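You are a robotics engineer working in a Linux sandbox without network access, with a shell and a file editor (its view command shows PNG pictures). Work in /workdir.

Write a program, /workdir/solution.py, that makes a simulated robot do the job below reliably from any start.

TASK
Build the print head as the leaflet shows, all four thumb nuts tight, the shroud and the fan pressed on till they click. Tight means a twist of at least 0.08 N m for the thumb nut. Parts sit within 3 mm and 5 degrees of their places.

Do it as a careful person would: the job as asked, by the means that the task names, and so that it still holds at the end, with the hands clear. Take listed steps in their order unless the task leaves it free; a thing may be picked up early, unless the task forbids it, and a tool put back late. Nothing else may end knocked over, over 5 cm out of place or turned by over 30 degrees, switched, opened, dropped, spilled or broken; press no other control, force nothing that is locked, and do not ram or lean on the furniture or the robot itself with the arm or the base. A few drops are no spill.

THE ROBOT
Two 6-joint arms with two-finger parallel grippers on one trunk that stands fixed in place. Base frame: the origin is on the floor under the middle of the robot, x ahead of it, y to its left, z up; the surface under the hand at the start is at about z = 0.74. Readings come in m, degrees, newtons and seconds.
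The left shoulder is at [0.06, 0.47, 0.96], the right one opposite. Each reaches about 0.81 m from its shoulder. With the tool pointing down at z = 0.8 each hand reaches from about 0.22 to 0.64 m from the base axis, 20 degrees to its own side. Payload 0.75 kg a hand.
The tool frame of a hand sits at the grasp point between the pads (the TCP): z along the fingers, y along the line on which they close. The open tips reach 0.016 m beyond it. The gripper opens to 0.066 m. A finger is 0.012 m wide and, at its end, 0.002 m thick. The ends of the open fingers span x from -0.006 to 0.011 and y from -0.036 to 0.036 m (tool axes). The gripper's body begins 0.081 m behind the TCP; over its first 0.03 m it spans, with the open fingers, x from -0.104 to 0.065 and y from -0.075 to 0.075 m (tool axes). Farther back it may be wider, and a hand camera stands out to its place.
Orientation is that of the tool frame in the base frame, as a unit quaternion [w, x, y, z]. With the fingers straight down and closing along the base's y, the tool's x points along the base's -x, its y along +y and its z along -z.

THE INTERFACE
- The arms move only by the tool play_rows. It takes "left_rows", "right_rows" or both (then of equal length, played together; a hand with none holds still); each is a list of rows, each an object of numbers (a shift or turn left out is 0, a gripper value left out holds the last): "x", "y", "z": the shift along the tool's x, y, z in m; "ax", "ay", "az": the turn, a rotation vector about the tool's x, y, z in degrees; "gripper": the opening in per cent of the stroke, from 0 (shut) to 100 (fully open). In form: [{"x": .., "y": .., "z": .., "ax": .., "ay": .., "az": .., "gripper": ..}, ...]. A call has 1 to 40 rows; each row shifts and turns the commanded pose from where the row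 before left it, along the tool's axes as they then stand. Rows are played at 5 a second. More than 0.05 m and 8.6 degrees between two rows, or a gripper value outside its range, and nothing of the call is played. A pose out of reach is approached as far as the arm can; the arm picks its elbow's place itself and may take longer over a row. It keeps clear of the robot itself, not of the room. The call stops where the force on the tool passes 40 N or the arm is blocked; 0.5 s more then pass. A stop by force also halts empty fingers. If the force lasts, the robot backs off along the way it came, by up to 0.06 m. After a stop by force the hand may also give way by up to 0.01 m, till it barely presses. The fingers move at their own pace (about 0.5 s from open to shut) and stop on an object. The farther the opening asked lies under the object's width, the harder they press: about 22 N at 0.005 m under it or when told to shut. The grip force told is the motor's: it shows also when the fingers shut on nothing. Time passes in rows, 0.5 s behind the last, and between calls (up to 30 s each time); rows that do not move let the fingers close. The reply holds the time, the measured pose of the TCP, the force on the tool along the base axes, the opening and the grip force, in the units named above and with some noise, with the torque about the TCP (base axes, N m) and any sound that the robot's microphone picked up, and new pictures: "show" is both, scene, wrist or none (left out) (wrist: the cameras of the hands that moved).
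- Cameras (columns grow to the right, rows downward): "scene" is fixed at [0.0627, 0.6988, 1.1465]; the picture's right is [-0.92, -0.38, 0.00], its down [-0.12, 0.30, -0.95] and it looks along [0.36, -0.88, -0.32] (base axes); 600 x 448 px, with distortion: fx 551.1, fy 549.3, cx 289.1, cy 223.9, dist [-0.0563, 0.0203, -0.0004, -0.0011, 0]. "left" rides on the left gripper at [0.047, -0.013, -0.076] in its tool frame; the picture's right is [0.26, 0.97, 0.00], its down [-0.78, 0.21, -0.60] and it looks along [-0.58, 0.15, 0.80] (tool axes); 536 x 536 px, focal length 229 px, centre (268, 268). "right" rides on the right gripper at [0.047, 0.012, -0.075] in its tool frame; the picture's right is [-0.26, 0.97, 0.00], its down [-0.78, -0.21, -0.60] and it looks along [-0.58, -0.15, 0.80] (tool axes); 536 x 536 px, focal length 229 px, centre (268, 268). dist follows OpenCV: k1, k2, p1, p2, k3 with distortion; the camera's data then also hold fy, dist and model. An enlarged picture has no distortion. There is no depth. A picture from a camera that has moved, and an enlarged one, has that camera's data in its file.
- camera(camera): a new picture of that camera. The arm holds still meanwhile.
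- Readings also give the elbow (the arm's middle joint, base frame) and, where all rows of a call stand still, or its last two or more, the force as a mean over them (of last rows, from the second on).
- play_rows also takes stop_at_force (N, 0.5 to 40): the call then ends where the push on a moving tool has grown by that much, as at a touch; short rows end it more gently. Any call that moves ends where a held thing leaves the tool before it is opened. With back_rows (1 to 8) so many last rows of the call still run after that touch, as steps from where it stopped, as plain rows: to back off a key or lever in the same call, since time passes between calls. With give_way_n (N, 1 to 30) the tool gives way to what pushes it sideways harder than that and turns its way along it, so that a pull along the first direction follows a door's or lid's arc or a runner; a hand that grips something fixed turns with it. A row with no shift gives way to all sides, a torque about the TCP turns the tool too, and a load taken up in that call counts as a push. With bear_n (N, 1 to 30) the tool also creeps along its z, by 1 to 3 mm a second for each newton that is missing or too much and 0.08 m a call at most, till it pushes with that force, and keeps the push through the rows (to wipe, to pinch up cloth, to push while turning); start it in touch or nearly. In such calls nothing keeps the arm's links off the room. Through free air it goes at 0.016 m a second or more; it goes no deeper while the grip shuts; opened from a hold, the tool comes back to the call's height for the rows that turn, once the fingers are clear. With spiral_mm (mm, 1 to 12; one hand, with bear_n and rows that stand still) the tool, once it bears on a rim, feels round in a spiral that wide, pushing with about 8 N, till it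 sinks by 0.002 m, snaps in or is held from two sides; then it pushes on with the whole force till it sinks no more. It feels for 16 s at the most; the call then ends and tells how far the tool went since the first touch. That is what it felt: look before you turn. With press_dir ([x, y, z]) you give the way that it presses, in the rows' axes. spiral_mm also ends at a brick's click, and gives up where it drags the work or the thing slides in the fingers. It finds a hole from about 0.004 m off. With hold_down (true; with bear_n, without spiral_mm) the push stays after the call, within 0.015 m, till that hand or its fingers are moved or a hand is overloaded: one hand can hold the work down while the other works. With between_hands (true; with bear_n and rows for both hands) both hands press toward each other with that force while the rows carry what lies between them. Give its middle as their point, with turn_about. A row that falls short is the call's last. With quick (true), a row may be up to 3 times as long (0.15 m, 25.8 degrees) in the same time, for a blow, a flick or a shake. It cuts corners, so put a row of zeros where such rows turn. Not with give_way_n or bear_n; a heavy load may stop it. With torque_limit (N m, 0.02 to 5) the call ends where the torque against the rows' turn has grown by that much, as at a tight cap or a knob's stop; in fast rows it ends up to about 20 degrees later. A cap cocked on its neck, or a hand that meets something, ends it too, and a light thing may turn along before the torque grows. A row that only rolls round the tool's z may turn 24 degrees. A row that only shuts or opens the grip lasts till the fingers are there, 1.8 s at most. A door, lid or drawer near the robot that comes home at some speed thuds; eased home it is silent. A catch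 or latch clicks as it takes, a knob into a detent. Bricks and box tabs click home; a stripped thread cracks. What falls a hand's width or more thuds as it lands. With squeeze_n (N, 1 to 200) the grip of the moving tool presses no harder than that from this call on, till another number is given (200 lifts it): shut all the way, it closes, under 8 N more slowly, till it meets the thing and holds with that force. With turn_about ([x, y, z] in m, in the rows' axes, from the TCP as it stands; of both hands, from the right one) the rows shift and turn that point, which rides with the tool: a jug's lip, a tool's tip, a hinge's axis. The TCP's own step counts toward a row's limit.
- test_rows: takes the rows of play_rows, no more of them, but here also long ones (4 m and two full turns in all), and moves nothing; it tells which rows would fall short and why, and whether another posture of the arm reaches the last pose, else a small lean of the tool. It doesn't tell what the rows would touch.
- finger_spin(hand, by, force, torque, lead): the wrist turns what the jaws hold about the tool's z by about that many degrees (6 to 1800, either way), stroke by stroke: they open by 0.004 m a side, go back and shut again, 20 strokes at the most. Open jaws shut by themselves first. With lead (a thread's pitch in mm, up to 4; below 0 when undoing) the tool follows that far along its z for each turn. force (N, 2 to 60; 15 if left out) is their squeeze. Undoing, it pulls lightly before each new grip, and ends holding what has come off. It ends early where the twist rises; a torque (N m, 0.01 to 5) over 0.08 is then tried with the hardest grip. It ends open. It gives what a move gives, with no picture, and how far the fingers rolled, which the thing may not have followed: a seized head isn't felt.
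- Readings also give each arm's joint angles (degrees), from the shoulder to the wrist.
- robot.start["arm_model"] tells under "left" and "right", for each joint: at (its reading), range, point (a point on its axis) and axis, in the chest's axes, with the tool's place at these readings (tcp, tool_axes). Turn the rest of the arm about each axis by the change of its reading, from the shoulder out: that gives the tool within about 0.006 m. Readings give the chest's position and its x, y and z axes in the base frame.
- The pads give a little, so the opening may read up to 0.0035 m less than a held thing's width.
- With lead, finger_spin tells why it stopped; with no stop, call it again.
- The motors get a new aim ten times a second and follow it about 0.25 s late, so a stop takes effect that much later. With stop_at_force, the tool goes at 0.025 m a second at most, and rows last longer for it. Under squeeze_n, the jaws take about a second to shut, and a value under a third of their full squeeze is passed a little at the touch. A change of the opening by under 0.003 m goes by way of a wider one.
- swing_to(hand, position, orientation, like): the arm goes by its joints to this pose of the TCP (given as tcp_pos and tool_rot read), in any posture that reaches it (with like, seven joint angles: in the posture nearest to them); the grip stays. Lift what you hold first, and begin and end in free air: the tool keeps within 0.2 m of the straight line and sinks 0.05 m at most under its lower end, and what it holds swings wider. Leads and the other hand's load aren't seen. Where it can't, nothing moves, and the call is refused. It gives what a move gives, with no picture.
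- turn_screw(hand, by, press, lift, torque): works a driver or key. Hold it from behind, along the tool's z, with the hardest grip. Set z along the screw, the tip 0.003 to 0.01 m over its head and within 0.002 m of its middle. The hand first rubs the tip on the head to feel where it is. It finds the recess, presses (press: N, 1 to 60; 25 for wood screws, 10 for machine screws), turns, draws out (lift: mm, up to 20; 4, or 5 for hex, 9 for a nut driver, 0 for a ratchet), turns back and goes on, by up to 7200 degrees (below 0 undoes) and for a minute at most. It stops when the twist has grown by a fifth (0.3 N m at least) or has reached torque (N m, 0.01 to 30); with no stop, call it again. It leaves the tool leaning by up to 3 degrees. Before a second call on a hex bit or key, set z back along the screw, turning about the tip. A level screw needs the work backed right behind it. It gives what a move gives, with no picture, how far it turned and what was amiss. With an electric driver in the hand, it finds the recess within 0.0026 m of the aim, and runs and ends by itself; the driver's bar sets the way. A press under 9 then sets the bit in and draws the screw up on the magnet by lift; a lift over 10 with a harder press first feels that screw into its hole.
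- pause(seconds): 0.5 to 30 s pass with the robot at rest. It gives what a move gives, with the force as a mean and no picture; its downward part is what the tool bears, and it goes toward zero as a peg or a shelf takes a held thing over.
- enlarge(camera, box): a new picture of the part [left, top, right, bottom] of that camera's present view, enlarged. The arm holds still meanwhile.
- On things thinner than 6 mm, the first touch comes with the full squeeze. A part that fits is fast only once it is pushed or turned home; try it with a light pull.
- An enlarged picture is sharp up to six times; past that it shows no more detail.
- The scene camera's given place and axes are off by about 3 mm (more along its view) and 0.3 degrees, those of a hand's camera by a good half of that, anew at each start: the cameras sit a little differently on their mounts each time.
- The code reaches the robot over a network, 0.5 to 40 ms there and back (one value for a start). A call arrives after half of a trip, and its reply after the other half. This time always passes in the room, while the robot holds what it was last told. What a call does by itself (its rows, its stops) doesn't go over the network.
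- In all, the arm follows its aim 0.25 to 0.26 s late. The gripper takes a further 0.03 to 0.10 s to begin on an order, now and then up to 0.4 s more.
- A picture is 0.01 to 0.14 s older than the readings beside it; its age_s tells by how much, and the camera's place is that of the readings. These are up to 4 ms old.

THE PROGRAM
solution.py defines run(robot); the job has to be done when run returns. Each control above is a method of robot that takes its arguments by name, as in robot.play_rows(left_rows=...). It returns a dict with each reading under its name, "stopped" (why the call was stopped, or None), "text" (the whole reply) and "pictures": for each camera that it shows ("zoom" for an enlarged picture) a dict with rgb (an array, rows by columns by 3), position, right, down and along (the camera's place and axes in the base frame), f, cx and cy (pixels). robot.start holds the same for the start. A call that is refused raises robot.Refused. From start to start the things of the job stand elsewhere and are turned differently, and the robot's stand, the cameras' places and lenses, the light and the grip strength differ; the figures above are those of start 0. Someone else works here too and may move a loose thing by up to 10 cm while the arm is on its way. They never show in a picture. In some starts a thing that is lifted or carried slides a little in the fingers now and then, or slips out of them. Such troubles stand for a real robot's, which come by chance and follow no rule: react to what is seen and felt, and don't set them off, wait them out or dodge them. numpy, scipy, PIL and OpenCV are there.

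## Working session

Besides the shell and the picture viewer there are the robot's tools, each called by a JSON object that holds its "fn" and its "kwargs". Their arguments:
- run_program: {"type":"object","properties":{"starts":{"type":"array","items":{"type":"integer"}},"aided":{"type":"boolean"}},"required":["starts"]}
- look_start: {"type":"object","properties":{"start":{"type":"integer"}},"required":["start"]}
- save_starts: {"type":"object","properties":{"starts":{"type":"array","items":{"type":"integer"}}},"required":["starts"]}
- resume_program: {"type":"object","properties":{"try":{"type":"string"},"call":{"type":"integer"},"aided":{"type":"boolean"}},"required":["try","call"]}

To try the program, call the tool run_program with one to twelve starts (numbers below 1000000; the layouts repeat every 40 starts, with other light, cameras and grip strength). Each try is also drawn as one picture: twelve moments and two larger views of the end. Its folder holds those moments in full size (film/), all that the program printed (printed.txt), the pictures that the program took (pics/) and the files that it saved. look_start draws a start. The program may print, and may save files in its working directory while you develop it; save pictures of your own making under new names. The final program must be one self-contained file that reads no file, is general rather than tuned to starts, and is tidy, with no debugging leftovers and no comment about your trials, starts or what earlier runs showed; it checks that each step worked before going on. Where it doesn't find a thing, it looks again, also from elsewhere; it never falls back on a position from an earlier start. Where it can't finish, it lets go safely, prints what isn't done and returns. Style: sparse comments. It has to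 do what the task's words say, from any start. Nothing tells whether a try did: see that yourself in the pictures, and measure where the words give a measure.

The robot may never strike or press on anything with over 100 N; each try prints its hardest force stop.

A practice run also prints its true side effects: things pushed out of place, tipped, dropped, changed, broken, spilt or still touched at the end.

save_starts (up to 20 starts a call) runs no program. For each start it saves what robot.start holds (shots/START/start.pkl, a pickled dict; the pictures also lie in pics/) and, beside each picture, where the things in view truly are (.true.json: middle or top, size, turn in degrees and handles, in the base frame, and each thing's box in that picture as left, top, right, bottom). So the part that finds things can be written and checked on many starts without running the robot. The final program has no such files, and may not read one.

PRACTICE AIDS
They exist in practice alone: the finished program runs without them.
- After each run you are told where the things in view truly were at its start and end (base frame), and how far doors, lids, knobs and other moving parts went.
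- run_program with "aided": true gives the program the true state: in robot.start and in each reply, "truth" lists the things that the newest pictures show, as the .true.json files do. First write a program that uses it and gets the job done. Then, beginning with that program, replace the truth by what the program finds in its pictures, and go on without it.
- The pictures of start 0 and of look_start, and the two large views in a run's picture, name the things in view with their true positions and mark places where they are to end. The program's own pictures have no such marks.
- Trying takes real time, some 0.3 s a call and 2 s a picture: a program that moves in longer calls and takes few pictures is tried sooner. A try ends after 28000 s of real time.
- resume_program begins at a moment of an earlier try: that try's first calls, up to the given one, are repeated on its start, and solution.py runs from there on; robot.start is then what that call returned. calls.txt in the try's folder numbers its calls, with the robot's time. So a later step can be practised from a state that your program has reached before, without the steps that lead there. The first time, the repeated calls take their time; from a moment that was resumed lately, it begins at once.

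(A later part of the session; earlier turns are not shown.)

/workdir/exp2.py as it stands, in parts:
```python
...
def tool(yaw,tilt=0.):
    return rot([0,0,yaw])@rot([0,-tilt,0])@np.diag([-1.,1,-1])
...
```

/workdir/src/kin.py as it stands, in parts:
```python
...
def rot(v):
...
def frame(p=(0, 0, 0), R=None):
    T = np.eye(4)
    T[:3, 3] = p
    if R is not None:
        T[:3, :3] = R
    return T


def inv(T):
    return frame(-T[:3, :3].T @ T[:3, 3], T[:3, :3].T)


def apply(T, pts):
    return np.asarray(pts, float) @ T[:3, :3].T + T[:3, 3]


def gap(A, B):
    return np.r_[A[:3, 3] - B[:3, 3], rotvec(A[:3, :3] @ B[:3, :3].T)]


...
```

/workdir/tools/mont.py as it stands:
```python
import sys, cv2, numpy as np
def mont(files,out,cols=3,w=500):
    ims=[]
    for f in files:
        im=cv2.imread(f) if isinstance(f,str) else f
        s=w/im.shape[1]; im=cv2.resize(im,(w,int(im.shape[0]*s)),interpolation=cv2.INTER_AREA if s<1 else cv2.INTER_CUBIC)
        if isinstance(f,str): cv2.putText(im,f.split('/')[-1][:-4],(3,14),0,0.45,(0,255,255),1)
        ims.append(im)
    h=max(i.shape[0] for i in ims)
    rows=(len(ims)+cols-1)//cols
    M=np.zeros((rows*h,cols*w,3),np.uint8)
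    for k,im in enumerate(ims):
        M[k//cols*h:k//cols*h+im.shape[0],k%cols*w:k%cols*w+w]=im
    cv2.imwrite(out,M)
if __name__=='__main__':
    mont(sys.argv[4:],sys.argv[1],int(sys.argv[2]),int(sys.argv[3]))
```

View /workdir/view/a.png

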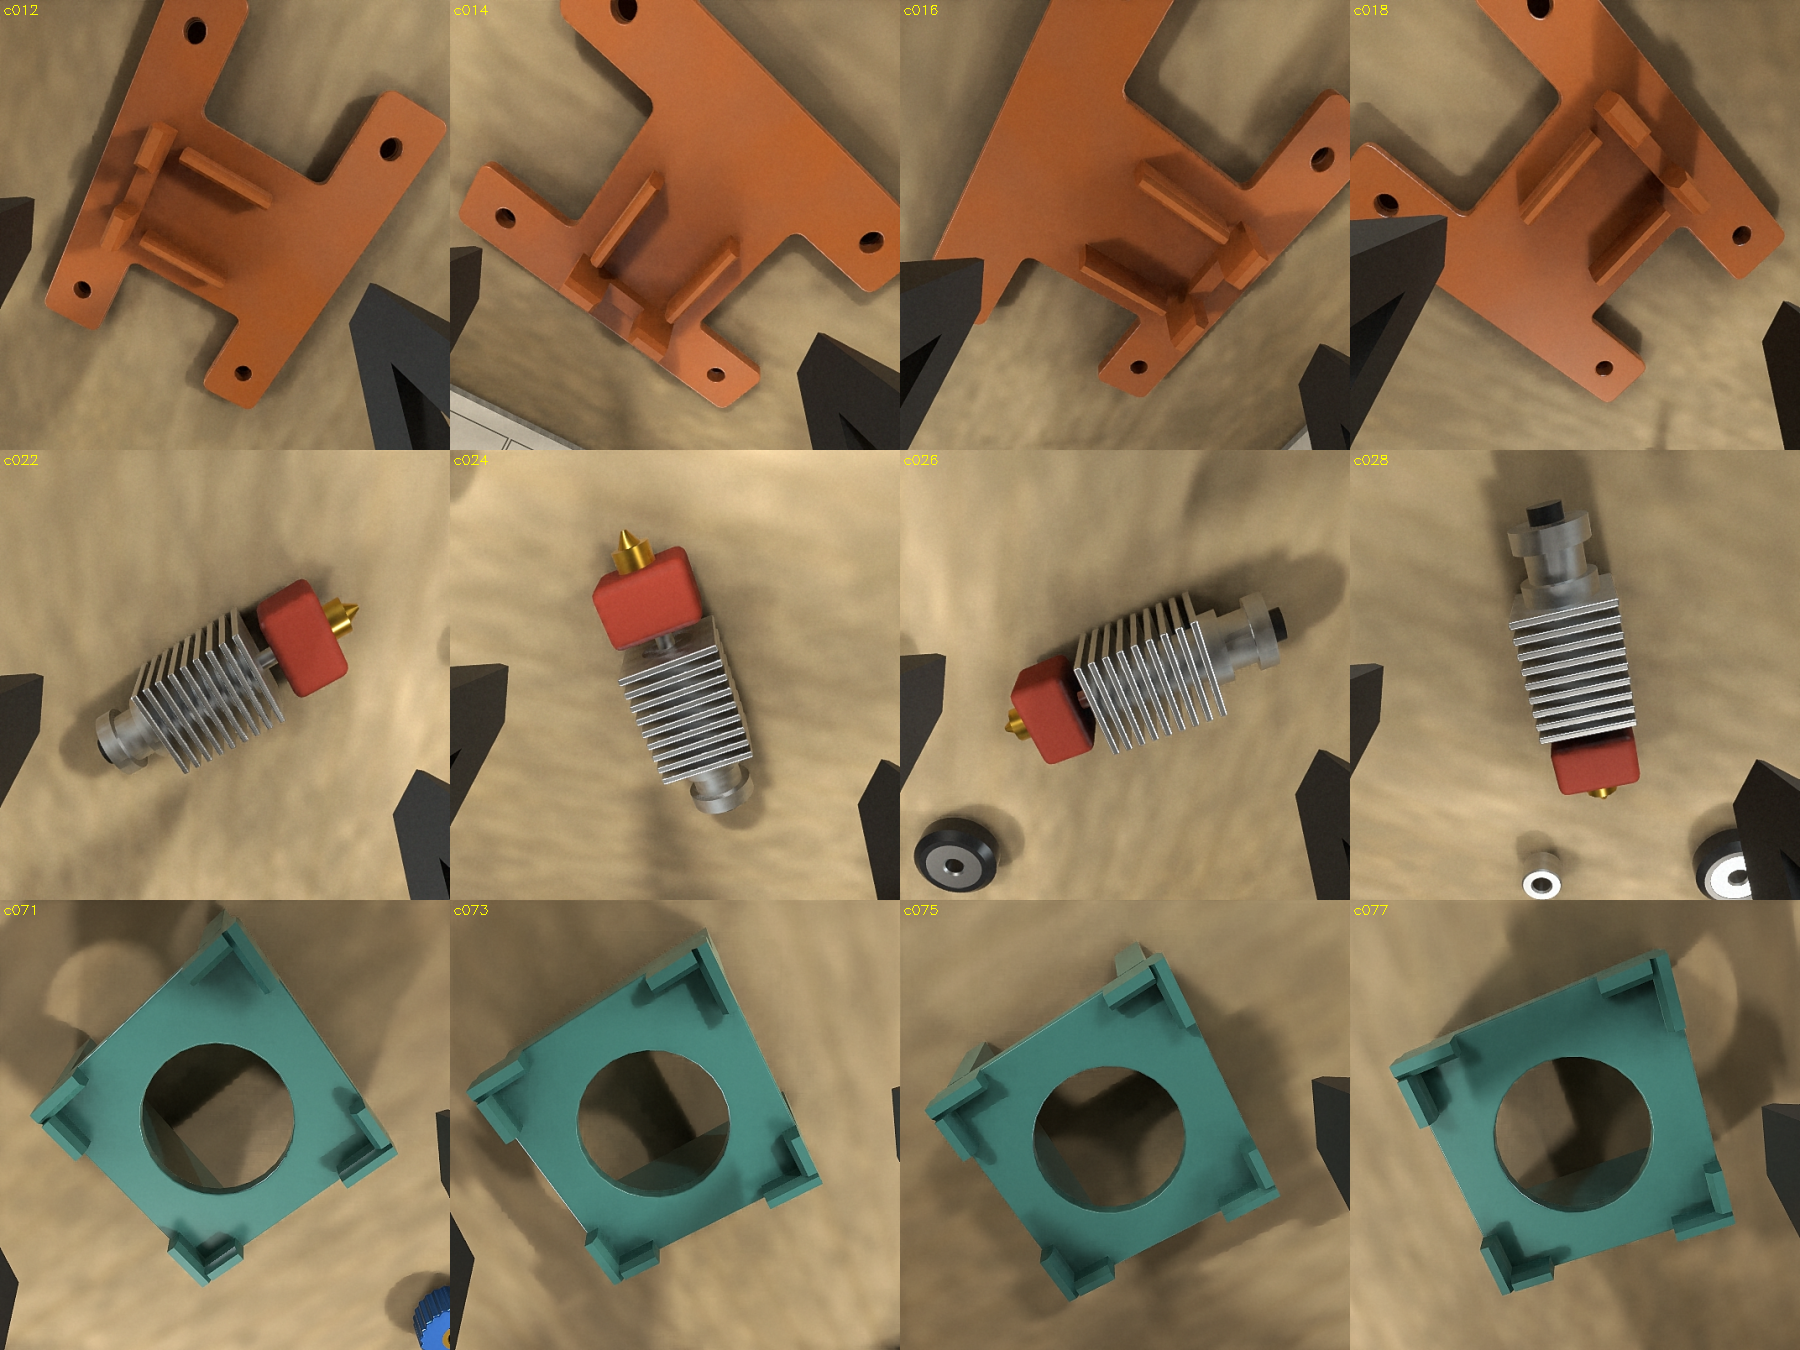

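```bash
cd /workdir; python3 - <<'EOF'
import sys
sys.path.insert(0,'tools')
from mont import mont
f=lambda L:['runs/006_start0/c%03d.png'%n for n in L]
mont(f([61,63,65,103,81,93,34,44]),'view/a.png',4,420)
import cv2,numpy as np
ims=[]
for n in (57,53,54,58):
    im=cv2.imread(f([n])[0]); im=(255*(im/255.)**0.55).astype(np.uint8); im=cv2.resize(im,(804,804),interpolation=cv2.INTER_CUBIC)
    for k in range(0,536,50):
        cv2.putText(im,str(k),(int(k*1.5),10),0,.35,(0,0,255)); cv2.putText(im,str(k),(0,int(k*1.5)),0,.35,(0,0,255))
        for j in range(0,536,50): cv2.circle(im,(int(k*1.5),int(j*1.5)),1,(0,0,255),-1)
    ims.append(im)
mont(ims,'view/b.png',2,804)
EOF
```

```text
(no output)
```

View /workdir/view/a.png

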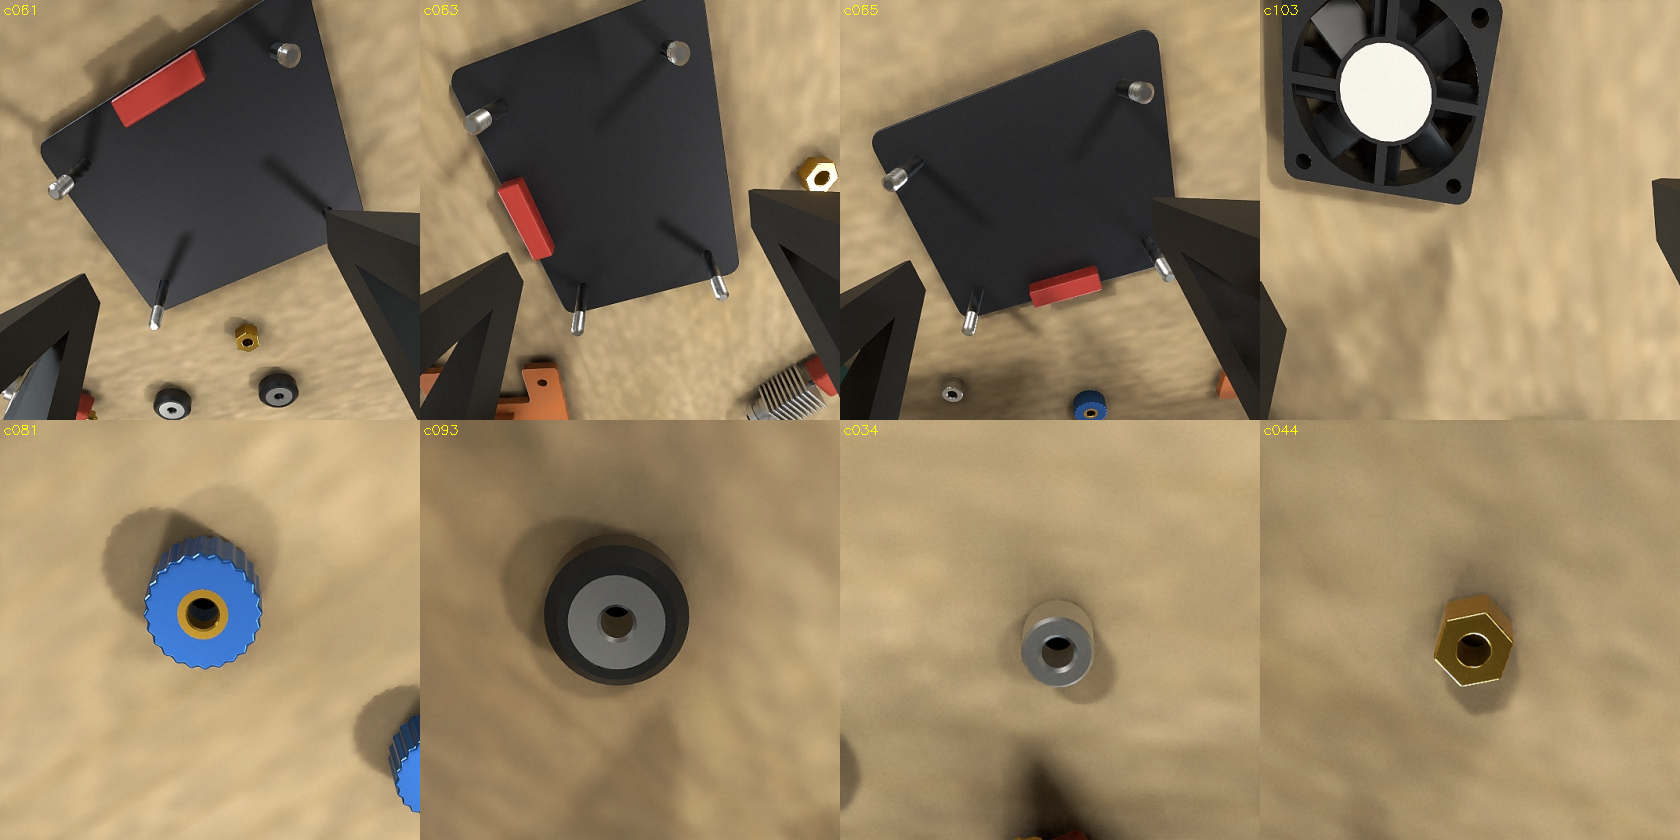

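View /workdir/view/b.png

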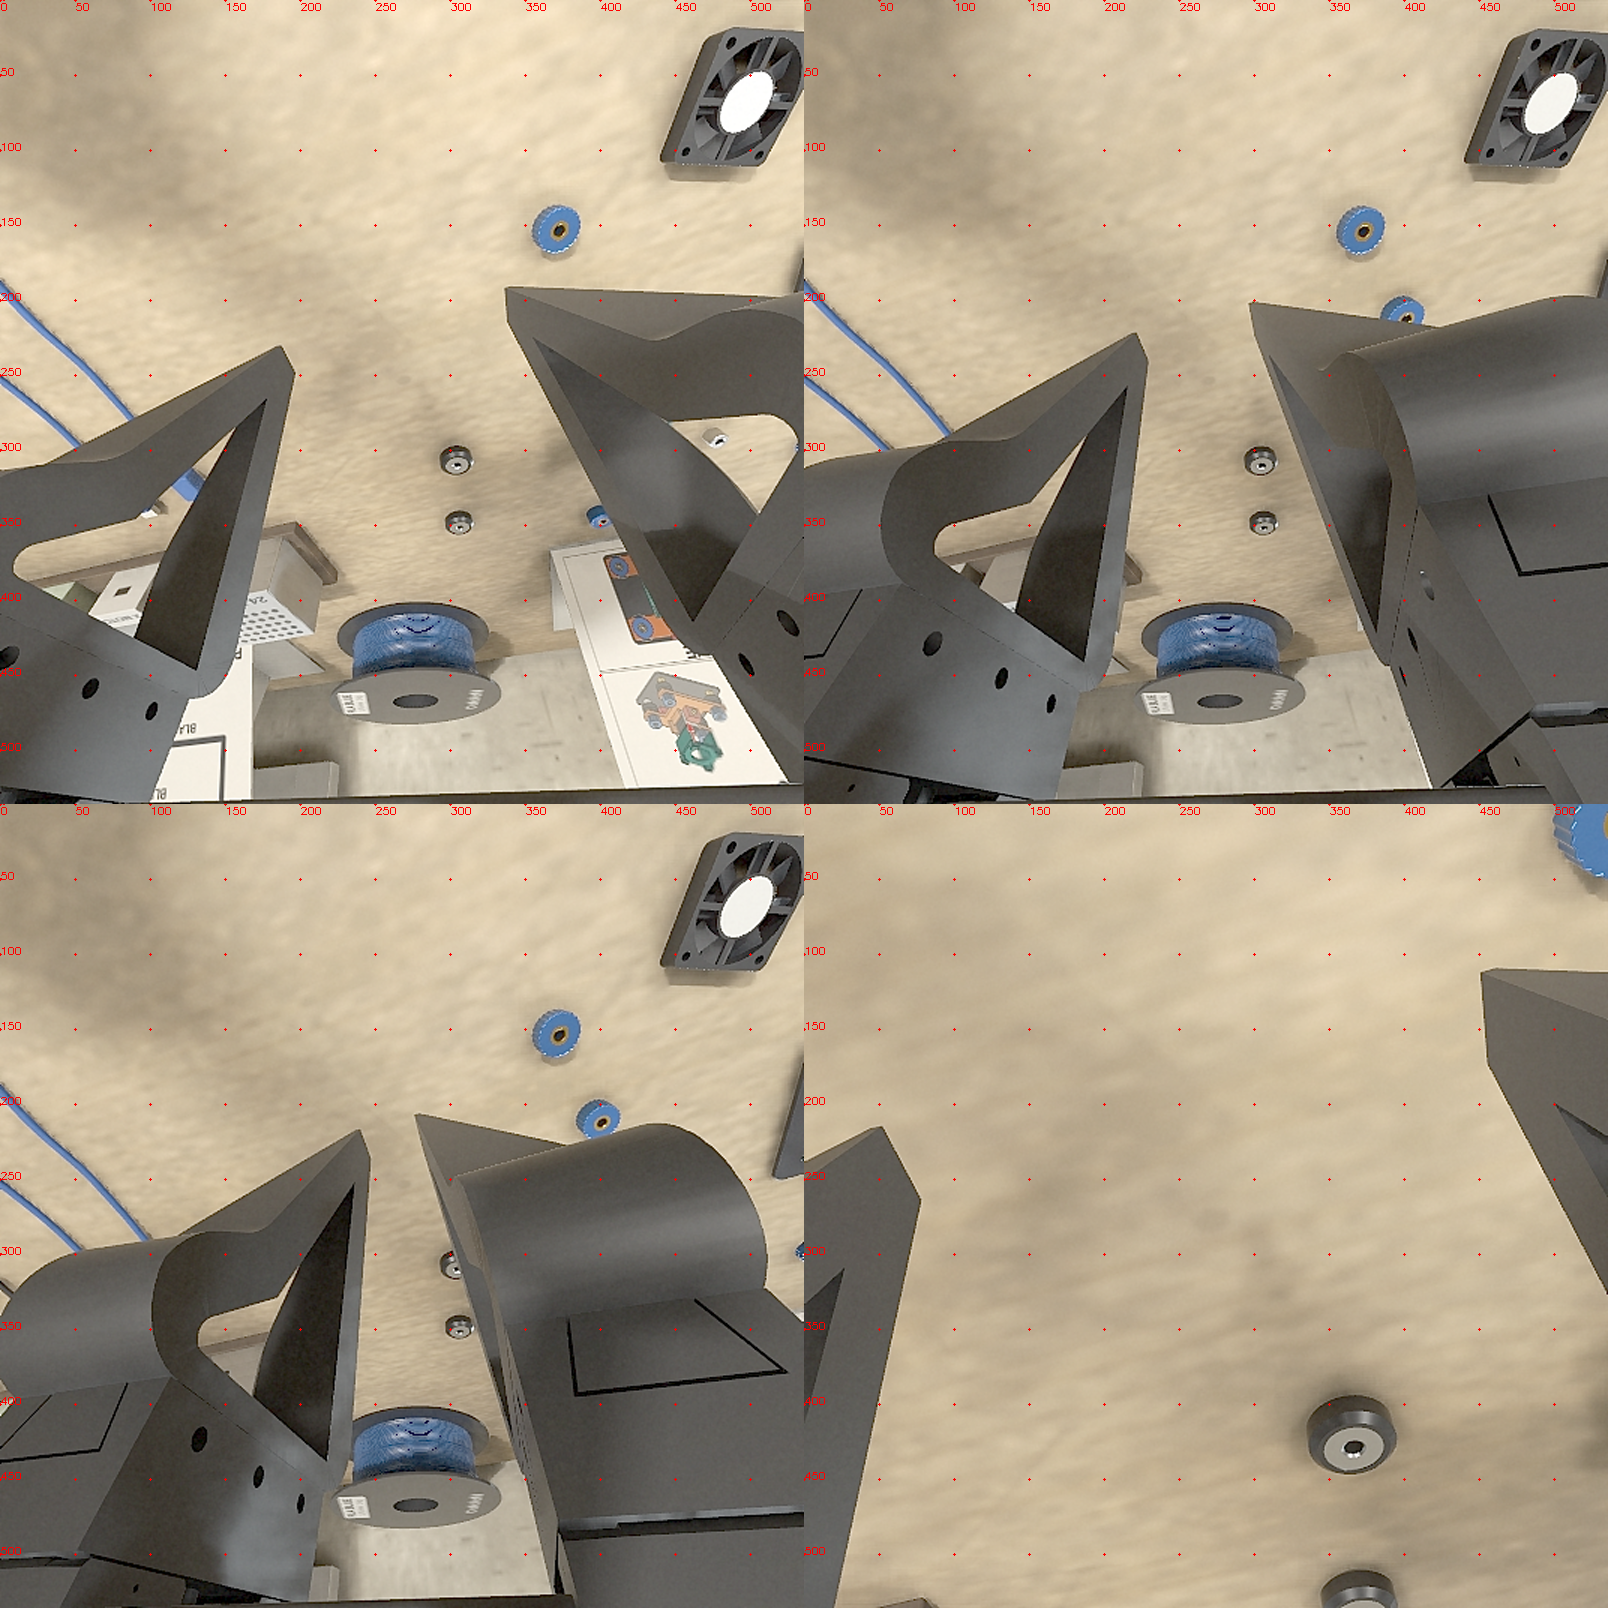

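```bash
cd /workdir; cat > tools/meas.py <<'EOF'
import json,sys,pickle,numpy as np
sys.path.insert(0,'src')
from kin import *
np.set_printoptions(precision=1,suppress=True,linewidth=200)
def ray(c,u,v):
    d=np.array(c['along'])+np.array(c['right'])*(u-c['cx'])/c['f']+np.array(c['down'])*(v-c['cy'])/c['f']
    return np.array(c['position']),d
def onz(c,u,v,z,P,yaw):
    p,d=ray(c,u,v); X=p+d*(.74+z/1000-p[2])/d[2]
    return rot([0,0,-np.radians(yaw)])@(X-[P[0],P[1],.74])*1000
def height(c,u,v,u2,v2,z):
    p,d=ray(c,u,v); X=p+d*(.74+z/1000-p[2])/d[2]
    p,d=ray(c,u2,v2); t=np.linalg.norm((X-p)[:2])/np.linalg.norm(d[:2]); return (p[2]+t*d[2]-.74)*1000
c=json.load(open('runs/002_start0/pics/003_zoom.json'))
P,y=(.445,-.043),-86
for b,t in zip([(245,218),(389,239),(155,305),(310,329)],[(243,138),(388,157),(153,219),(308,241)]):
    print('post',onz(c,*b,3,P,y),onz(c,*t,40,P,y),height(c,*b,*t,3))
print('plate thick',height(c,200,338,200,332,0))
print('red h',height(c,174,273,174,255,3),[onz(c,*u,11,P,y) for u in [(192,220),(210,222),(174,255)]])
P,y=(.499,-.192),91
print('shroud',[onz(c,*u,0,P,y) for u in [(252,134),(346,146),(352,143),(378,119),(384,117)]],height(c,346,146,346,99,0),height(c,346,146,346,86,0),height(c,384,117,384,64,0),height(c,378,119,378,76,0))
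c=json.load(open('runs/002_start0/pics/004_zoom.json'))
P,y=(.551,.09),-101
print('mount',[onz(c,*u,5,P,y) for u in [(103,268),(254,327),(468,209),(319,159),(183,255),(273,289),(403,219),(277,261),(270,264),(347,224),(339,227),(184,238),(198,235),(170,232)]],height(c,400,286,400,274,0),'rail',height(c,270,264,270,234,5),'fork',height(c,184,238,184,186,5))
# fingers
start,log=pickle.load(open('runs/006_start0/log.pkl','rb'))
def tc(d):
    h=d['h']; w,x,y,z=d[h+'_tool_rot']; T=frame(d[h+'_tcp_pos'],Rotation.from_quat([x,y,z,w]).as_matrix()); c=d['pic']
    return inv(T)@frame(c['position'],np.array([c['right'],c['down'],c['along']]).T)
np.set_printoptions(precision=4)
for h in('left','right'):
    C=np.mean([tc(d) for d in log if d['h']==h and 'pic' in d and d['pic']['f']<300],0); print(h,C[:3].T.tolist().__repr__()[:0],C[:3].T)
np.set_printoptions(precision=1)
W={n:log[n]['right_grip_width'] for n in(57,53,54,52,56)}; print(W)
def tri(s,obs):
    A=[];b=[]
    for n,(u,v) in obs.items():
        d=C[:3,:3]@[(u-268)/229.2,(v-268)/229.2,1]; d/=np.linalg.norm(d); M=np.eye(3)-np.outer(d,d)
        A.append(M); b.append(M@(C[:3,3]-[0,s*W[n]/2,0]))
    return np.linalg.lstsq(np.vstack(A),np.concatenate(b),rcond=None)[0]*1000
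g=lambda n,x,y:((x-(804 if n==53 else 0))/1.5,(y-(804 if n==54 else 0))/1.5)
for name,s,o in [('L tipfront',-1,[(281,346),(1136,333),(359,1130)]),('L tipback',-1,[(295,371),(1147,358),(370,1156)]),('L backend',-1,[(237,660),(1110,655),(341,1457)]),('L window top',-1,[(266,400),(1127,387),(353,1184)]),('L window back',-1,[(196,669),(1085,662),(327,1462)]),('L notch',-1,[(100,462),(1010,441),(265,1232)]),
   ('R tipfront',1,[(506,288),(1250,304),(415,1114)]),('R tipback',1,[(507,322),(1254,336)]),('R window top',1,[(534,338),(1268,353)]),('R window back',1,[(695,621),(1378,634)]),('R backend',1,[(700,655),(1388,666)])]:
    print(name,tri(s,{n:g(n,*u) for n,u in zip((57,53,54),o)}))
EOF
python3 tools/meas.py
```

```text
post [49.9 38.7  3. ] [44.3 35.9 40. ] 37.39667768592481
post [ 49.5 -22.6   3. ] [ 44.4 -24.5  40. ] 37.680649636051
post [-31.7  39.2   3. ] [-36.3  36.1  40. ] 37.55418598070604
post [-31.6 -22.2   3. ] [-36.  -24.1  40. ] 37.792663528728234
plate thick 2.3978152269141795
red h 10.468141192612412 [array([25.5, 50.2, 11. ]), array([26. , 42.8, 11. ]), array([-5.7, 43.3, 11. ])]
shroud [array([ 15.8, -29.6,   0. ]), array([13.2, 14. ,  0. ]), array([ 9.2, 15.1,  0. ]), array([-20.2,  14.5,   0. ]), array([-23.3,  16. ,   0. ])] 21.706978748789354 27.660718615032277 25.092891905296288 20.349980730785312
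mount [array([-36.9,  41.2,   5. ]), array([-36.3, -19.5,   5. ]), array([ 45.3, -18.7,   5. ]), array([44.1, 42.1,  5. ]), array([-19.4,  28.5,   5. ]), array([-19. ,  -7.7,   5. ]), array([30.4, -7.5,  5. ]), array([-7.2,  3.6,  5. ]), array([-9.5,  3.9,  5. ]), array([19.3,  3.8,  5. ]), array([16.7,  4.3,  5. ]), array([-12.4,  36.3,   5. ]), array([-9. , 34.4,  5. ]), array([-12.2,  42.5,   5. ])] 3.7386308623068576 rail 14.29076344664093 fork 21.260355625763005
left  [[ 0.2552  0.9669 -0.0003]
 [-0.7756  0.2046 -0.5971]
 [-0.5773  0.1526  0.8021]
 [ 0.0469 -0.0127 -0.076 ]]
right  [[-0.257   0.9664 -0.0001]
 [-0.7753 -0.2062 -0.5969]
 [-0.577  -0.1533  0.8023]
 [ 0.0474  0.0126 -0.0752]]
{57: 0.0656, 53: 0.033, 54: 0.016, 52: 0.05, 56: 0.0}
L tipfront [10.1 -2.1 17.8]
L tipback [ 1.5 -1.6 17.4]
L backend [-32.1 -13.7 -48.3]
L window top [ 3.8 -3.9 -0.7]
L window back [-14.8  -8.7 -54.8]
L notch [ 24.4  -3.2 -42.6]
R tipfront [11.1 -1.2 16.2]
R tipback [ 1.2 -1.8 16.1]
R window top [ 5.1  0.3 -2.2]
R window back [-14.8   5.8 -54.9]
R backend [-21.8   6.7 -57. ]
```

```bash
cd /workdir; cat > src/shape.py <<'EOF'
import cv2
from scipy.spatial import ConvexHull


class Shape:
    """Convex solids (mm) with points along their edges, for matching against pictures."""

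    def __init__(self, step=1.5):
        self.step, self.solids, self.rows = step, [], []

    def line(self, a, b, n1, n2, sharp=True, weight=1.0):
        length = np.linalg.norm(b - a)
        count = max(1, round(length / self.step))
        for t in (np.arange(count) + 0.5) / count:
            self.rows.append(np.r_[a + t * (b - a), (b - a) / length, n1, n2, sharp, weight, len(self.solids)])

    def solid(self, corners, weight=1.0, inner=1.0):
        corners = np.array(corners, float)
        hull = ConvexHull(corners)
        planes, face = np.unique(hull.equations.round(4) + 0.0, axis=0, return_inverse=True)
        face = face.ravel()
        for i, others in enumerate(hull.neighbors if weight else []):
            for k, j in enumerate(others):
                n1, n2 = planes[face[i], :3], planes[face[j], :3]
                if i < j and n1 @ n2 < 0.9995:
                    a, b = corners[np.delete(hull.simplices[i], k)]
                    self.line(a, b, n1, n2, inner * (n1 @ n2 < 0.85), weight)
        centre = corners.mean(0)
        self.solids.append((planes, centre, np.linalg.norm(corners - centre, axis=1).max(), corners[hull.vertices]))

    def prism(self, outline, z0, z1, **kw):
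        self.solid([(x, y, z) for x, y in outline for z in (z0, z1)], **kw)

    def box(self, x0, x1, y0, y1, z0, z1, **kw):
        self.prism([(x0, y0), (x1, y0), (x1, y1), (x0, y1)], z0, z1, **kw)

    def lathe(self, profile, at=(0, 0), sides=24, axis='z', **kw):
        pts = np.array([(*p, h) for r, h in profile for p in circle(r, at, sides)])
        self.solid(pts if axis == 'z' else pts[:, [0, 2, 1]], **kw)

    def mark(self, outline, z, weight=1.0):
        pts = np.array([(x, y, z) for x, y in outline], float)
        up = np.array([0, 0, 1.0])
        for a, b in zip(pts, np.roll(pts, 1, 0)):
            self.line(a, b, up, up, True, weight)
            for row in self.rows[-max(1, round(np.linalg.norm(b - a) / self.step)):]:
                row[-1] = -1

    def done(self):
        rows = np.array(self.rows)
        for k, (planes, *_) in enumerate(self.solids):
            depth = (rows[:, :3] @ planes[:, :3].T + planes[:, 3]).max(1)
            rows = rows[(depth > 0.05) | (rows[:, -1] == k) | (rows[:, -1] < 0)]
        self.pts, self.dirs, self.n1, self.n2 = rows[:, :3] / 1000, rows[:, 3:6], rows[:, 6:9], rows[:, 9:12]
        self.sharp, self.weight = rows[:, 12], rows[:, 13]
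        self.solids = [(p * [1, 1, 1, 0.001], c / 1000, r / 1000, v / 1000) for p, c, r, v in self.solids]
        self.corners = np.vstack([s[3] for s in self.solids])
        self.centre = (self.corners.min(0) + self.corners.max(0)) / 2
        self.radius = np.linalg.norm(self.corners - self.centre, axis=1).max()
        return self

    def hides(self, eye, pts, margin=0.0):
        """Which of the points lie behind this shape, seen from the eye (both in its frame)."""
        hidden = np.zeros(len(pts), bool)
        rays = pts - eye
        length = np.linalg.norm(rays, axis=1)
        rays = rays / length[:, None]
        for planes, centre, radius, _ in self.solids:
            c = centre - eye
            near = np.flatnonzero(~hidden & (c @ c - (rays @ c) ** 2 < (radius + abs(margin)) ** 2))
            if len(near):
                slope = rays[near] @ planes[:, :3].T
                with np.errstate(divide='ignore', invalid='ignore'):
                    t = (margin - planes[:, 3] - planes[:, :3] @ eye) / slope
                enter = np.where(slope < 0, t, 0).max(1)
                leave = np.where(slope > 0, t, np.inf).min(1)
                hidden[near] = enter < np.minimum(leave, length[near] - max(2 * margin, 0))
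        return hidden

    def bodies(self):
        return [s[3] for s in self.solids]


def circle(r, at=(0, 0), sides=24):
    a = np.arange(sides) * 2 * np.pi / sides
    r = r * (1 + (np.pi / sides) ** 2 / 2 * (sides > 8))
    return np.c_[at[0] + r * np.cos(a), at[1] + r * np.sin(a)]


def rounded(x0, x1, y0, y1, r):
    out = []
    for k, (x, y) in enumerate([(x1 - r, y1 - r), (x0 + r, y1 - r), (x0 + r, y0 + r), (x1 - r, y0 + r)]):
        a = (k + np.linspace(0, 1, 5)) * np.pi / 2
        out += list(np.c_[x + r * np.cos(a), y + r * np.sin(a)])
    return out

EOF
cat > src/models.py <<'EOF'

POSTS = np.array([(-40, 30), (40, 30), (-40, -30), (40, -30)])


def make_shapes(D):
    S = {}
    s = S['plate'] = Shape(2.5)
    s.prism(rounded(-54, 54, -44, 44, D.get('pr', 5)), 0, D.get('pt', 3), inner=0.3)
    s.box(-D.get('bx', 15), D.get('bx', 15), D.get('by0', 35), D.get('by1', 43), D.get('pt', 3), D.get('bz', 11))
    for at in POSTS:
        s.lathe([(2.5, D.get('pt', 3)), (2.5, D.get('pc', 38.5)), (D.get('ptr', 1.5), D.get('ph', 40))], at, 12, inner=0)

    s = S['round'] = Shape(1.5)
    s.lathe([(D.get('rr', 6), 0), (D.get('rr', 6), D.get('rh', 9))])
    s.mark(circle(D.get('rb', 2.8)), D.get('rh', 9), 0.7)

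    s = S['hex'] = Shape(1.5)
    s.lathe([(D.get('hr', 6.9), 0), (D.get('hr', 6.9), D.get('rh', 9))], sides=6)
    s.mark(circle(D.get('hb', 2.8)), D.get('rh', 9), 0.7)

    s = S['wheel'] = Shape(2)
    s.lathe([(D.get('wr0', 9.7), 0), (12, D.get('wc', 2.3)), (12, D.get('wh', 10) - D.get('wc', 2.3)), (D.get('wr0', 9.7), D.get('wh', 10))], inner=0)
    s.mark(circle(D.get('wd', 8)), D.get('wh', 10))
    s.mark(circle(D.get('wb', 2.8)), D.get('wh', 10), 0.4)

    s = S['nut'] = Shape(2)
    s.lathe([(D.get('nr', 9.7), 0), (D.get('nr', 9.7), D.get('nh', 10))], weight=0.6)
    s.mark(circle(D.get('nd', 4.3)), D.get('nh', 10), 1.5)
    s.mark(circle(D.get('nb', 2.8)), D.get('nh', 10), 0.5)

    s = S['mount'] = Shape(2.5)
    t = D.get('mt', 4)
    s.prism(rounded(-52, 52, D.get('my0', 20), 40, D.get('mr', 3)), 0, t, inner=0.4)
    s.prism(rounded(-52, 52, -40, D.get('my1', -18), D.get('mr', 3)), 0, t, inner=0.4)
    s.box(-D.get('mx', 24), D.get('mx', 24), -22, 22, 0, t, inner=0.4)
    for at in POSTS:
        s.mark(circle(D.get('mb', 2.8), at, 16), t)
    for k in (-1, 1):
        s.box(k * D.get('rx0', 11.5), k * D.get('rx1', 14.5), D.get('ry0', -5), D.get('ry1', 22), t, D.get('rz', 14), weight=0.3)
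        s.box(k * D.get('fx0', 6.3), k * D.get('fx1', 16), D.get('fy0', 27), D.get('fy1', 32), t, D.get('fz', 25), weight=0.3)

    s = S['hotend'] = Shape(2)
    y0, y1, h = D.get('ey0', -12), D.get('ey1', 15), 11
    s.box(-h, h, y0, y1, 0, 2 * h, inner=0.5, weight=0.7)
    k, c = D.get('kx', 10), D.get('kc', 0.8)
    s.solid([(x * (k - c * (i != 0)), (D.get('ky0', -27) + c * (i != 1) if y else D.get('ky1', -15) - c * (i != 1)), h + z * (D.get('kz', 8) - c * (i != 2)))
             for x in (-1, 1) for y in (0, 1) for z in (-1, 1) for i in range(3)], inner=0)
    s.lathe([(D.get('zr', 3.7), D.get('ky0', -27)), (D.get('zr', 3.7), D.get('zy', -31))], (0, h), 16, 'y', weight=0.5, inner=0)
    s.lathe([(D.get('zr1', 2.2), D.get('zy', -31)), (0.5, -34)], (0, h), 12, 'y', weight=0.5, inner=0)
    s.lathe([(8, y1), (8, D.get('gy0', 19))], (0, h), 16, 'y', weight=0.5, inner=0.3)
    s.lathe([(6, D.get('gy0', 19)), (6, D.get('gy1', 26))], (0, h), 16, 'y', weight=0.5, inner=0)
    s.lathe([(8, D.get('gy1', 26)), (8, D.get('gy2', 30))], (0, h), 16, 'y', weight=0.7, inner=0.3)
    s.lathe([(D.get('cr', 3.5), D.get('gy2', 30)), (D.get('cr', 3.5), D.get('cy', 34))], (0, h), 16, 'y', inner=0)

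    s = S['shroud'] = Shape(2.5)
    a, z0, z1 = D.get('sa', 23), D.get('sz0', 23), D.get('sz1', 26)
    s.box(-a, a, -a, a, z0, z1, inner=0.5)
    s.mark(circle(D.get('sb', 14), sides=32), z1)
    for k in (-1, 1):
        s.box(k * D.get('sx0', 15), k * D.get('sx1', 19), -D.get('sy', 23), D.get('sy', 23), 0, z0, inner=0.4)
        for j in (-1, 1):
            s.box(k * D.get('si', 20.3), k * a, j * D.get('sl', 13), j * a, z1, D.get('sz2', 31), inner=0.3)
            s.box(k * D.get('sl', 13), k * a, j * D.get('si', 20.3), j * a, z1, D.get('sz2', 31), inner=0.3)

    s = S['fan'] = Shape(2.5)
    s.prism(rounded(-20, 20, -20, 20, D.get('ar', 3)), 0, D.get('ah', 10), inner=0.4)
    s.mark(circle(D.get('al', 9), sides=32), D.get('ah', 10))
    s.mark(circle(D.get('ab', 18.5), sides=32), D.get('ah', 10), 0.3)
    for k in (-1, 1):
        for j in (-1, 1):
            s.mark(circle(D.get('ac', 1.7), (16 * k, 16 * j), 10), D.get('ah', 10), 0.3)

    for name, k in (('finger+', 1), ('finger-', -1)):
        s = S[name] = Shape(2)
        tip = [(D.get('tx1', 11), 0.4, 16), (D.get('tx0', 1.3), 0.4, 16), (D.get('tx1', 11), 2.4, 16), (D.get('tx0', 1.3), 2.4, 16)]
        s.solid([(x, k * y, z) for x, y, z in tip + [
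            (D.get('qx1', 24), D.get('qy', 6), -40), (D.get('qx0', -17), D.get('qy', 6), -40), (D.get('qx2', 24), D.get('qy1', 22), -40), (-17, 22, -40)]], inner=0)
        s.solid([(x, k * y, z) for x, z in [(24, -40), (31, -48), (33.5, -54), (32, -61), (26, -68), (22, -95), (-24, -95), (-24, -57), (-17, -40)]
                 for y in (5.5 - (z + 40) * 0.1, 25)], weight=0)
    return {k: s.done() for k, s in S.items()}

EOF
cat > src/see.py <<'EOF'

def woodiness(rgb):
    r, g, b = np.moveaxis(rgb.astype(np.float32) + 1, -1, 0)
    return (r > 60) & (r < 252) & (g / r > 0.66) & (g / r < 0.97) & (b / g > 0.5) & (b / g < 0.88)


class View:
    """One picture, with the camera's pose T in the frame that bodies are given in."""

    def __init__(self, pic, T, wood=None):
        self.rgb, self.T = pic['rgb'], T
        self.f, self.c = pic['f'], np.array([pic['cx'], pic['cy']]) - 0.5
        self.size = np.array(self.rgb.shape[1::-1])
        small = self.rgb[::4, ::4]
        mask = woodiness(small)
        if wood is None:
            wood = np.median(small[mask], axis=0) if mask.sum() > 200 else np.array([170.0, 140, 100])
        level = np.median(small[mask][:, 1]) if mask.sum() > 500 else wood[1]
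        self.wood = wood * level / wood[1]
        self.norm = cv2.GaussianBlur(self.rgb.astype(np.float32), (0, 0), 0.7) / self.wood.astype(np.float32)
        self.feature = cv2.transform(self.norm, np.float32([[0.25, 0.3, 0.15], [1.3, -1.3, 0], [0, 0.8, -0.8]]))

    def project(self, pts):
        c = (pts - self.T[:3, 3]) @ self.T[:3, :3]
        return c[..., :2] / np.maximum(c[..., 2:], 1e-4) * self.f + self.c, c

    def ray(self, uv):
        uv = np.asarray(uv, float)
        return np.concatenate([(uv - self.c) / self.f, np.ones(uv.shape[:-1] + (1,))], -1) @ self.T[:3, :3].T

    def on_plane(self, uv, z):
        d = self.ray(uv)
        return self.T[:3, 3] + d * (z - self.T[2, 3]) / d[..., 2:]

    def sample(self, image, uv):
        uv = uv.astype(np.float32)
        return cv2.remap(image, uv[..., 0], uv[..., 1], cv2.INTER_LINEAR, borderMode=cv2.BORDER_REPLICATE)

    def open_to(self, pts, blockers, border=3):
        uv, c = self.project(pts)
        ok = (c[:, 2] > 0.02) & (uv > border).all(1) & (uv < self.size - 1 - border).all(1)
        for shape, T, margin in blockers:
            if ok.any():
                Ti = inv(T)
                ok[ok] = ~shape.hides(apply(Ti, self.T[:3, 3]), apply(Ti, pts[ok]), margin)
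        return ok

    def edges(self, shape, T, blockers=(), limit=400):
        """The edge points of a shape that show in this picture, with their weights."""
        eye = apply(inv(T), self.T[:3, 3])
        look = eye - shape.pts
        f1, f2 = (look * shape.n1).sum(1) > 0, (look * shape.n2).sum(1) > 0
        weight = shape.weight * np.where(f1 != f2, 1, shape.sharp * f1)
        idx = np.flatnonzero(weight > 0)
        idx = idx[self.open_to(apply(T, shape.pts[idx]), [(shape, T, -0.00012), *blockers])]
        if len(idx) > limit:
            idx = idx[np.linspace(0, len(idx) - 1, limit).astype(int)]
        return idx, weight[idx]

    def normals(self, shape, T, idx):
        pts = apply(T, shape.pts[idx])
        uv, c = self.project(pts)
        t = self.project(pts + shape.dirs[idx] @ T[:3, :3].T * 1e-4)[0] - uv
        t /= np.linalg.norm(t, axis=1)[:, None] + 1e-12
        return pts, uv, c, np.c_[-t[:, 1], t[:, 0]]

    def nearest_edge(self, uv, n, reach):
        """Offset along each normal to the likeliest edge, and its strength."""
        k = int(np.ceil(reach)) + 2
        d = np.arange(-k, k + 1)
        line = uv[:, None] + d[None, :, None] * n[:, None]
        side = (n[:, ::-1] * [1, -1])[:, None]
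        a, b, c = (self.sample(self.feature, line + s * side) for s in (-1, 0, 1))
        mean = (a + b + c) / 3
        g = np.linalg.norm(mean[:, 2:] - mean[:, :-2], axis=2) / 2
        along = np.linalg.norm(c - a, axis=2)[:, 2:-2] / 2
        mid = g[:, 1:-1]
        peak = (mid >= g[:, :-2]) & (mid > g[:, 2:]) & (mid > along)
        score = peak * mid / (mid + 0.06) * np.exp(-(d[2:-2] / reach) ** 2)
        j, i = score.argmax(1), np.arange(len(uv))
        lo, top, hi = g[i, j], g[i, j + 1], g[i, j + 2]
        shift = np.clip(0.5 * (lo - hi) / np.minimum(lo - 2 * top + hi, -1e-9), -0.5, 0.5)
        return d[2:-2][j] + shift, top * peak[i, j]

    def responses(self, spread):
        gx, gy = (cv2.Sobel(self.feature, cv2.CV_32F, *d, ksize=3) / 8 for d in ((1, 0), (0, 1)))
        xx, xy, yy = (gx * gx).sum(2), (gx * gy).sum(2), (gy * gy).sum(2)
        total = xx + yy
        strength = total / (total + 0.025 ** 2) / (total + 1e-9)
        maps = []
        for a in np.arange(8) * np.pi / 8:
            fit = np.maximum((xx - yy) * np.float32(np.cos(2 * a)) + 2 * xy * np.float32(np.sin(2 * a)), 0) * strength
            maps.append(cv2.GaussianBlur(fit, (0, 0), spread))
        return np.array(maps)


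def search(view, shape, poses, reach, blockers=(), spread=1.0):
    """Slide each pose over the picture by up to reach pixels; gives (score, pose index, pixel shift), best first."""
    maps = np.pad(view.responses(spread), ((0, 0), (reach, reach), (reach, reach)))
    found = []
    for k, T in enumerate(poses):
        idx, w = view.edges(shape, T, blockers, 140)
        if len(idx) < 10:
            continue
        _, uv, _, n = view.normals(shape, T, idx)
        bins = np.round(np.arctan2(n[:, 1], n[:, 0]) * 8 / np.pi).astype(int) % 8
        total = np.zeros((2 * reach + 1,) * 2, np.float32)
        for (u, v), b, wi in zip(np.round(uv).astype(int), bins, w):
            total += np.float32(wi) * maps[b, v:v + 2 * reach + 1, u:u + 2 * reach + 1]
        _, best, _, at = cv2.minMaxLoc(total)
        found.append((best / w.sum(), k, np.array(at) - reach))
    return sorted(found, key=lambda f: -f[0])


class Body:
    """A shape at a pose, free to move by sigma (m, rad) along its own axes."""

    def __init__(self, shape, T, sigma, blockers=()):
        self.shape, self.T, self.prior, self.blockers = shape, T.copy(), T.copy(), blockers
        self.sigma = np.maximum(np.array(sigma, float), 1e-7)
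        self.score, self.count = 0.0, 0


def edge_terms(view, shape, T, idx, weight, reach):
    """Residuals (px), their weights, and their slopes for a shift and a turn of the shape about its origin."""
    pts, uv, c, n = view.normals(shape, T, idx)
    offset, strength = view.nearest_edge(uv, n, reach)
    g = np.c_[n, -(n * c[:, :2]).sum(1) / c[:, 2]] * view.f / c[:, 2:] @ view.T[:3, :3].T
    w = weight * strength ** 2 / (strength ** 2 + 0.02 ** 2)
    return offset, w, np.c_[g, np.cross(pts - T[:3, 3], g)]


def refine(view, body, reaches=(6, 4, 3, 2, 2)):
    """Fit a body to the picture's edges; body.score is the share of them that is found."""
    for step, reach in enumerate(reaches):
        if step in (0, 2):
            idx, weight = view.edges(body.shape, body.T, body.blockers)
        body.count = len(idx)
        if len(idx) < 8:
            body.score = 0.0
            return body
        r, w, J = edge_terms(view, body.shape, body.T, idx, weight, reach)
        R = body.prior[:3, :3]
        B = np.kron(np.eye(2), R) * body.sigma
        J, pull = J @ B, np.linalg.solve(B, gap(body.prior, body.T))
        x = np.zeros(6)
        for scale in (reach, reach / 2, reach / 3):
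            robust = w / (1 + ((r - J @ x) / scale) ** 2) ** 2
            H = J.T @ (J * robust[:, None]) / 2 + np.eye(6)
            x = np.linalg.solve(H, J.T @ (robust * r) / 2 + pull)
        d = B @ x
        body.T = frame(body.T[:3, 3] + d[:3], rot(d[3:]) @ body.T[:3, :3])
        body.score = float((w * np.exp(-((r - J @ x) / (1 + view.f / 900)) ** 2)).sum() / weight.sum())
        body.cov = B @ np.linalg.inv(H) @ B.T
    return body

EOF
cat > tools/dev.py <<'EOF'
import sys,pickle,json,os
sys.path.insert(0,'/workdir/tools')
from mont import mont
for _m in ('kin','shape','models','see'): exec(open(f'/workdir/src/{_m}.py').read())
np.set_printoptions(precision=2,suppress=True,linewidth=200)
def camT(c): 
    return frame(c['position'],Rotation.from_matrix(np.array([c['right'],c['down'],c['along']]).T).as_matrix())
def load(dirn,d):
    p=dict(d['pic']); p['rgb']=cv2.imread(dirn+'/'+d['file'])[...,::-1].copy(); return p
def draw(view,bodies,scale=1,gamma=1,im=None):
    if im is None:
        im=cv2.resize((255*(view.rgb[...,::-1]/255.)**gamma).astype(np.uint8),None,fx=scale,fy=scale,interpolation=cv2.INTER_CUBIC)
    for b in bodies:
        idx,w=view.edges(b.shape,b.T,b.blockers,2000)
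        if not len(idx): continue
        _,uv,_,n=view.normals(b.shape,b.T,idx)
        for (u,v) in (uv+.5)*scale-.5: cv2.circle(im,(int(u*16),int(v*16)),14,(255,0,255),-1,cv2.LINE_AA,4)
    return im
NAMES={'carriage plate':'plate','round spacer':'round','hex spacer':'hex','carriage wheel':'wheel','thumb nut':'nut','hot end mount':'mount','hot end':'hotend','fan shroud':'shroud','hot end fan':'fan'}
def truth(s):
    th={}
    for c in ['scene','left','right']:
        for t in json.load(open(f'/workdir/shots/{s}/pics/000_{c}.true.json'))['things']:
            th[tuple(t['centre'])]=(NAMES[t['name']],frame([*t['centre'][:2],.74],rot([0,0,np.radians(t['yaw'])])))
    return list(th.values())
CAM={'left':frame([.0469,-.0127,-.076],Rotation.from_matrix(np.array([[.2552,.9669,-.0003],[-.7756,.2046,-.5971],[-.5773,.1526,.8021]]).T).as_matrix()),
     'right':frame([.0474,.0126,-.0752],Rotation.from_matrix(np.array([[-.257,.9664,-.0001],[-.7753,-.2062,-.5969],[-.577,-.1533,.8023]]).T).as_matrix())}
def fingers(S,tool,w,m=.001):
    return [(S['finger+'],tool@frame([0,w/2,0]),m),(S['finger-'],tool@frame([0,-w/2,0]),m)]
EOF
cat > tools/fit1.py <<'EOF'
from dev import *
import time
t=time.time();S=make_shapes({}); print(time.time()-t,{k:len(s.pts) for k,s in S.items()})
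R='runs/006_start0'; start,log=pickle.load(open(R+'/log.pkl','rb'))
TR=truth(0)+[('fan',frame([.338,-.148,.74]))]
AIM={'mount':[.551,.09],'hotend':[.369,.099],'round':[.305,.084],'hex':[.445,.201],'plate':[.445,-.043],'shroud':[.499,-.192],'nut':[.414,-.201],'wheel':[.499,-.299],'fan':[.338,-.148]}
out=[];ims=[]
for i,d in enumerate(log):
    name=d['tag']
    if name not in AIM: continue
    h=d['h']; T0=[T for n,T in TR if n==name and np.linalg.norm(T[:2,3]-AIM[name])<.01][0]
    T=T0
    for dd in(d,log[i+1]):
        v=View(load(R,dd),camT(dd['pic'])); bl=fingers(S,v.T@inv(CAM[h]),.066)
        if dd is d:
            poses=[T0@frame(R=rot([0,0,np.radians(a)])) for a in (range(-45,45,5) if name=='fan' else (-6,-3,0,3,6))]
            poses=[frame([0,0,dz])@P for P in poses for dz in(-.01,0,.01)]
            t=time.time();sc,k,sh=search(v,S[name],poses,30,bl,1.5)[0]; t1=time.time()-t
            T=poses[k].copy(); c=apply(T,S[name].centre); T[:3,3]+=v.on_plane(v.project(c)[0]+sh,c[2])-c
        b=Body(S[name],T,[.01,.01,.01,.06,.06,.1],bl); refine(v,b,(8,6,4,3,2,2)); refine(v,b,(4,3,2,2)); T=b.T
    print(name,i,'%.2f %.2f'%(sc,b.score),gap(b.T,T0)*[1e3,1e3,1e3,57.3,57.3,57.3],'%.2f'%t1)
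    out.append((name,i+1,b.T)); ims.append(draw(v,[b]))
pickle.dump(out,open('fit1.pkl','wb'))
mont([ims[k] for k in (1,2,4,5,9,13,17,21,22,25,29,33)],'view/a.png',4,450)
EOF
cd /workdir; PYTHONPATH=tools python3 tools/fit1.py
```

```text
Traceback (most recent call last):
  File "/workdir/tools/fit1.py", line 1, in <module>
    from dev import *
  File "/workdir/tools/dev.py", line 3, in <module>
    from mont import mont
  File "/workdir/tools/mont.py", line 1, in <module>
    import sys, cv2, numpy as np
ModuleNotFoundError: No module named 'cv2'
```

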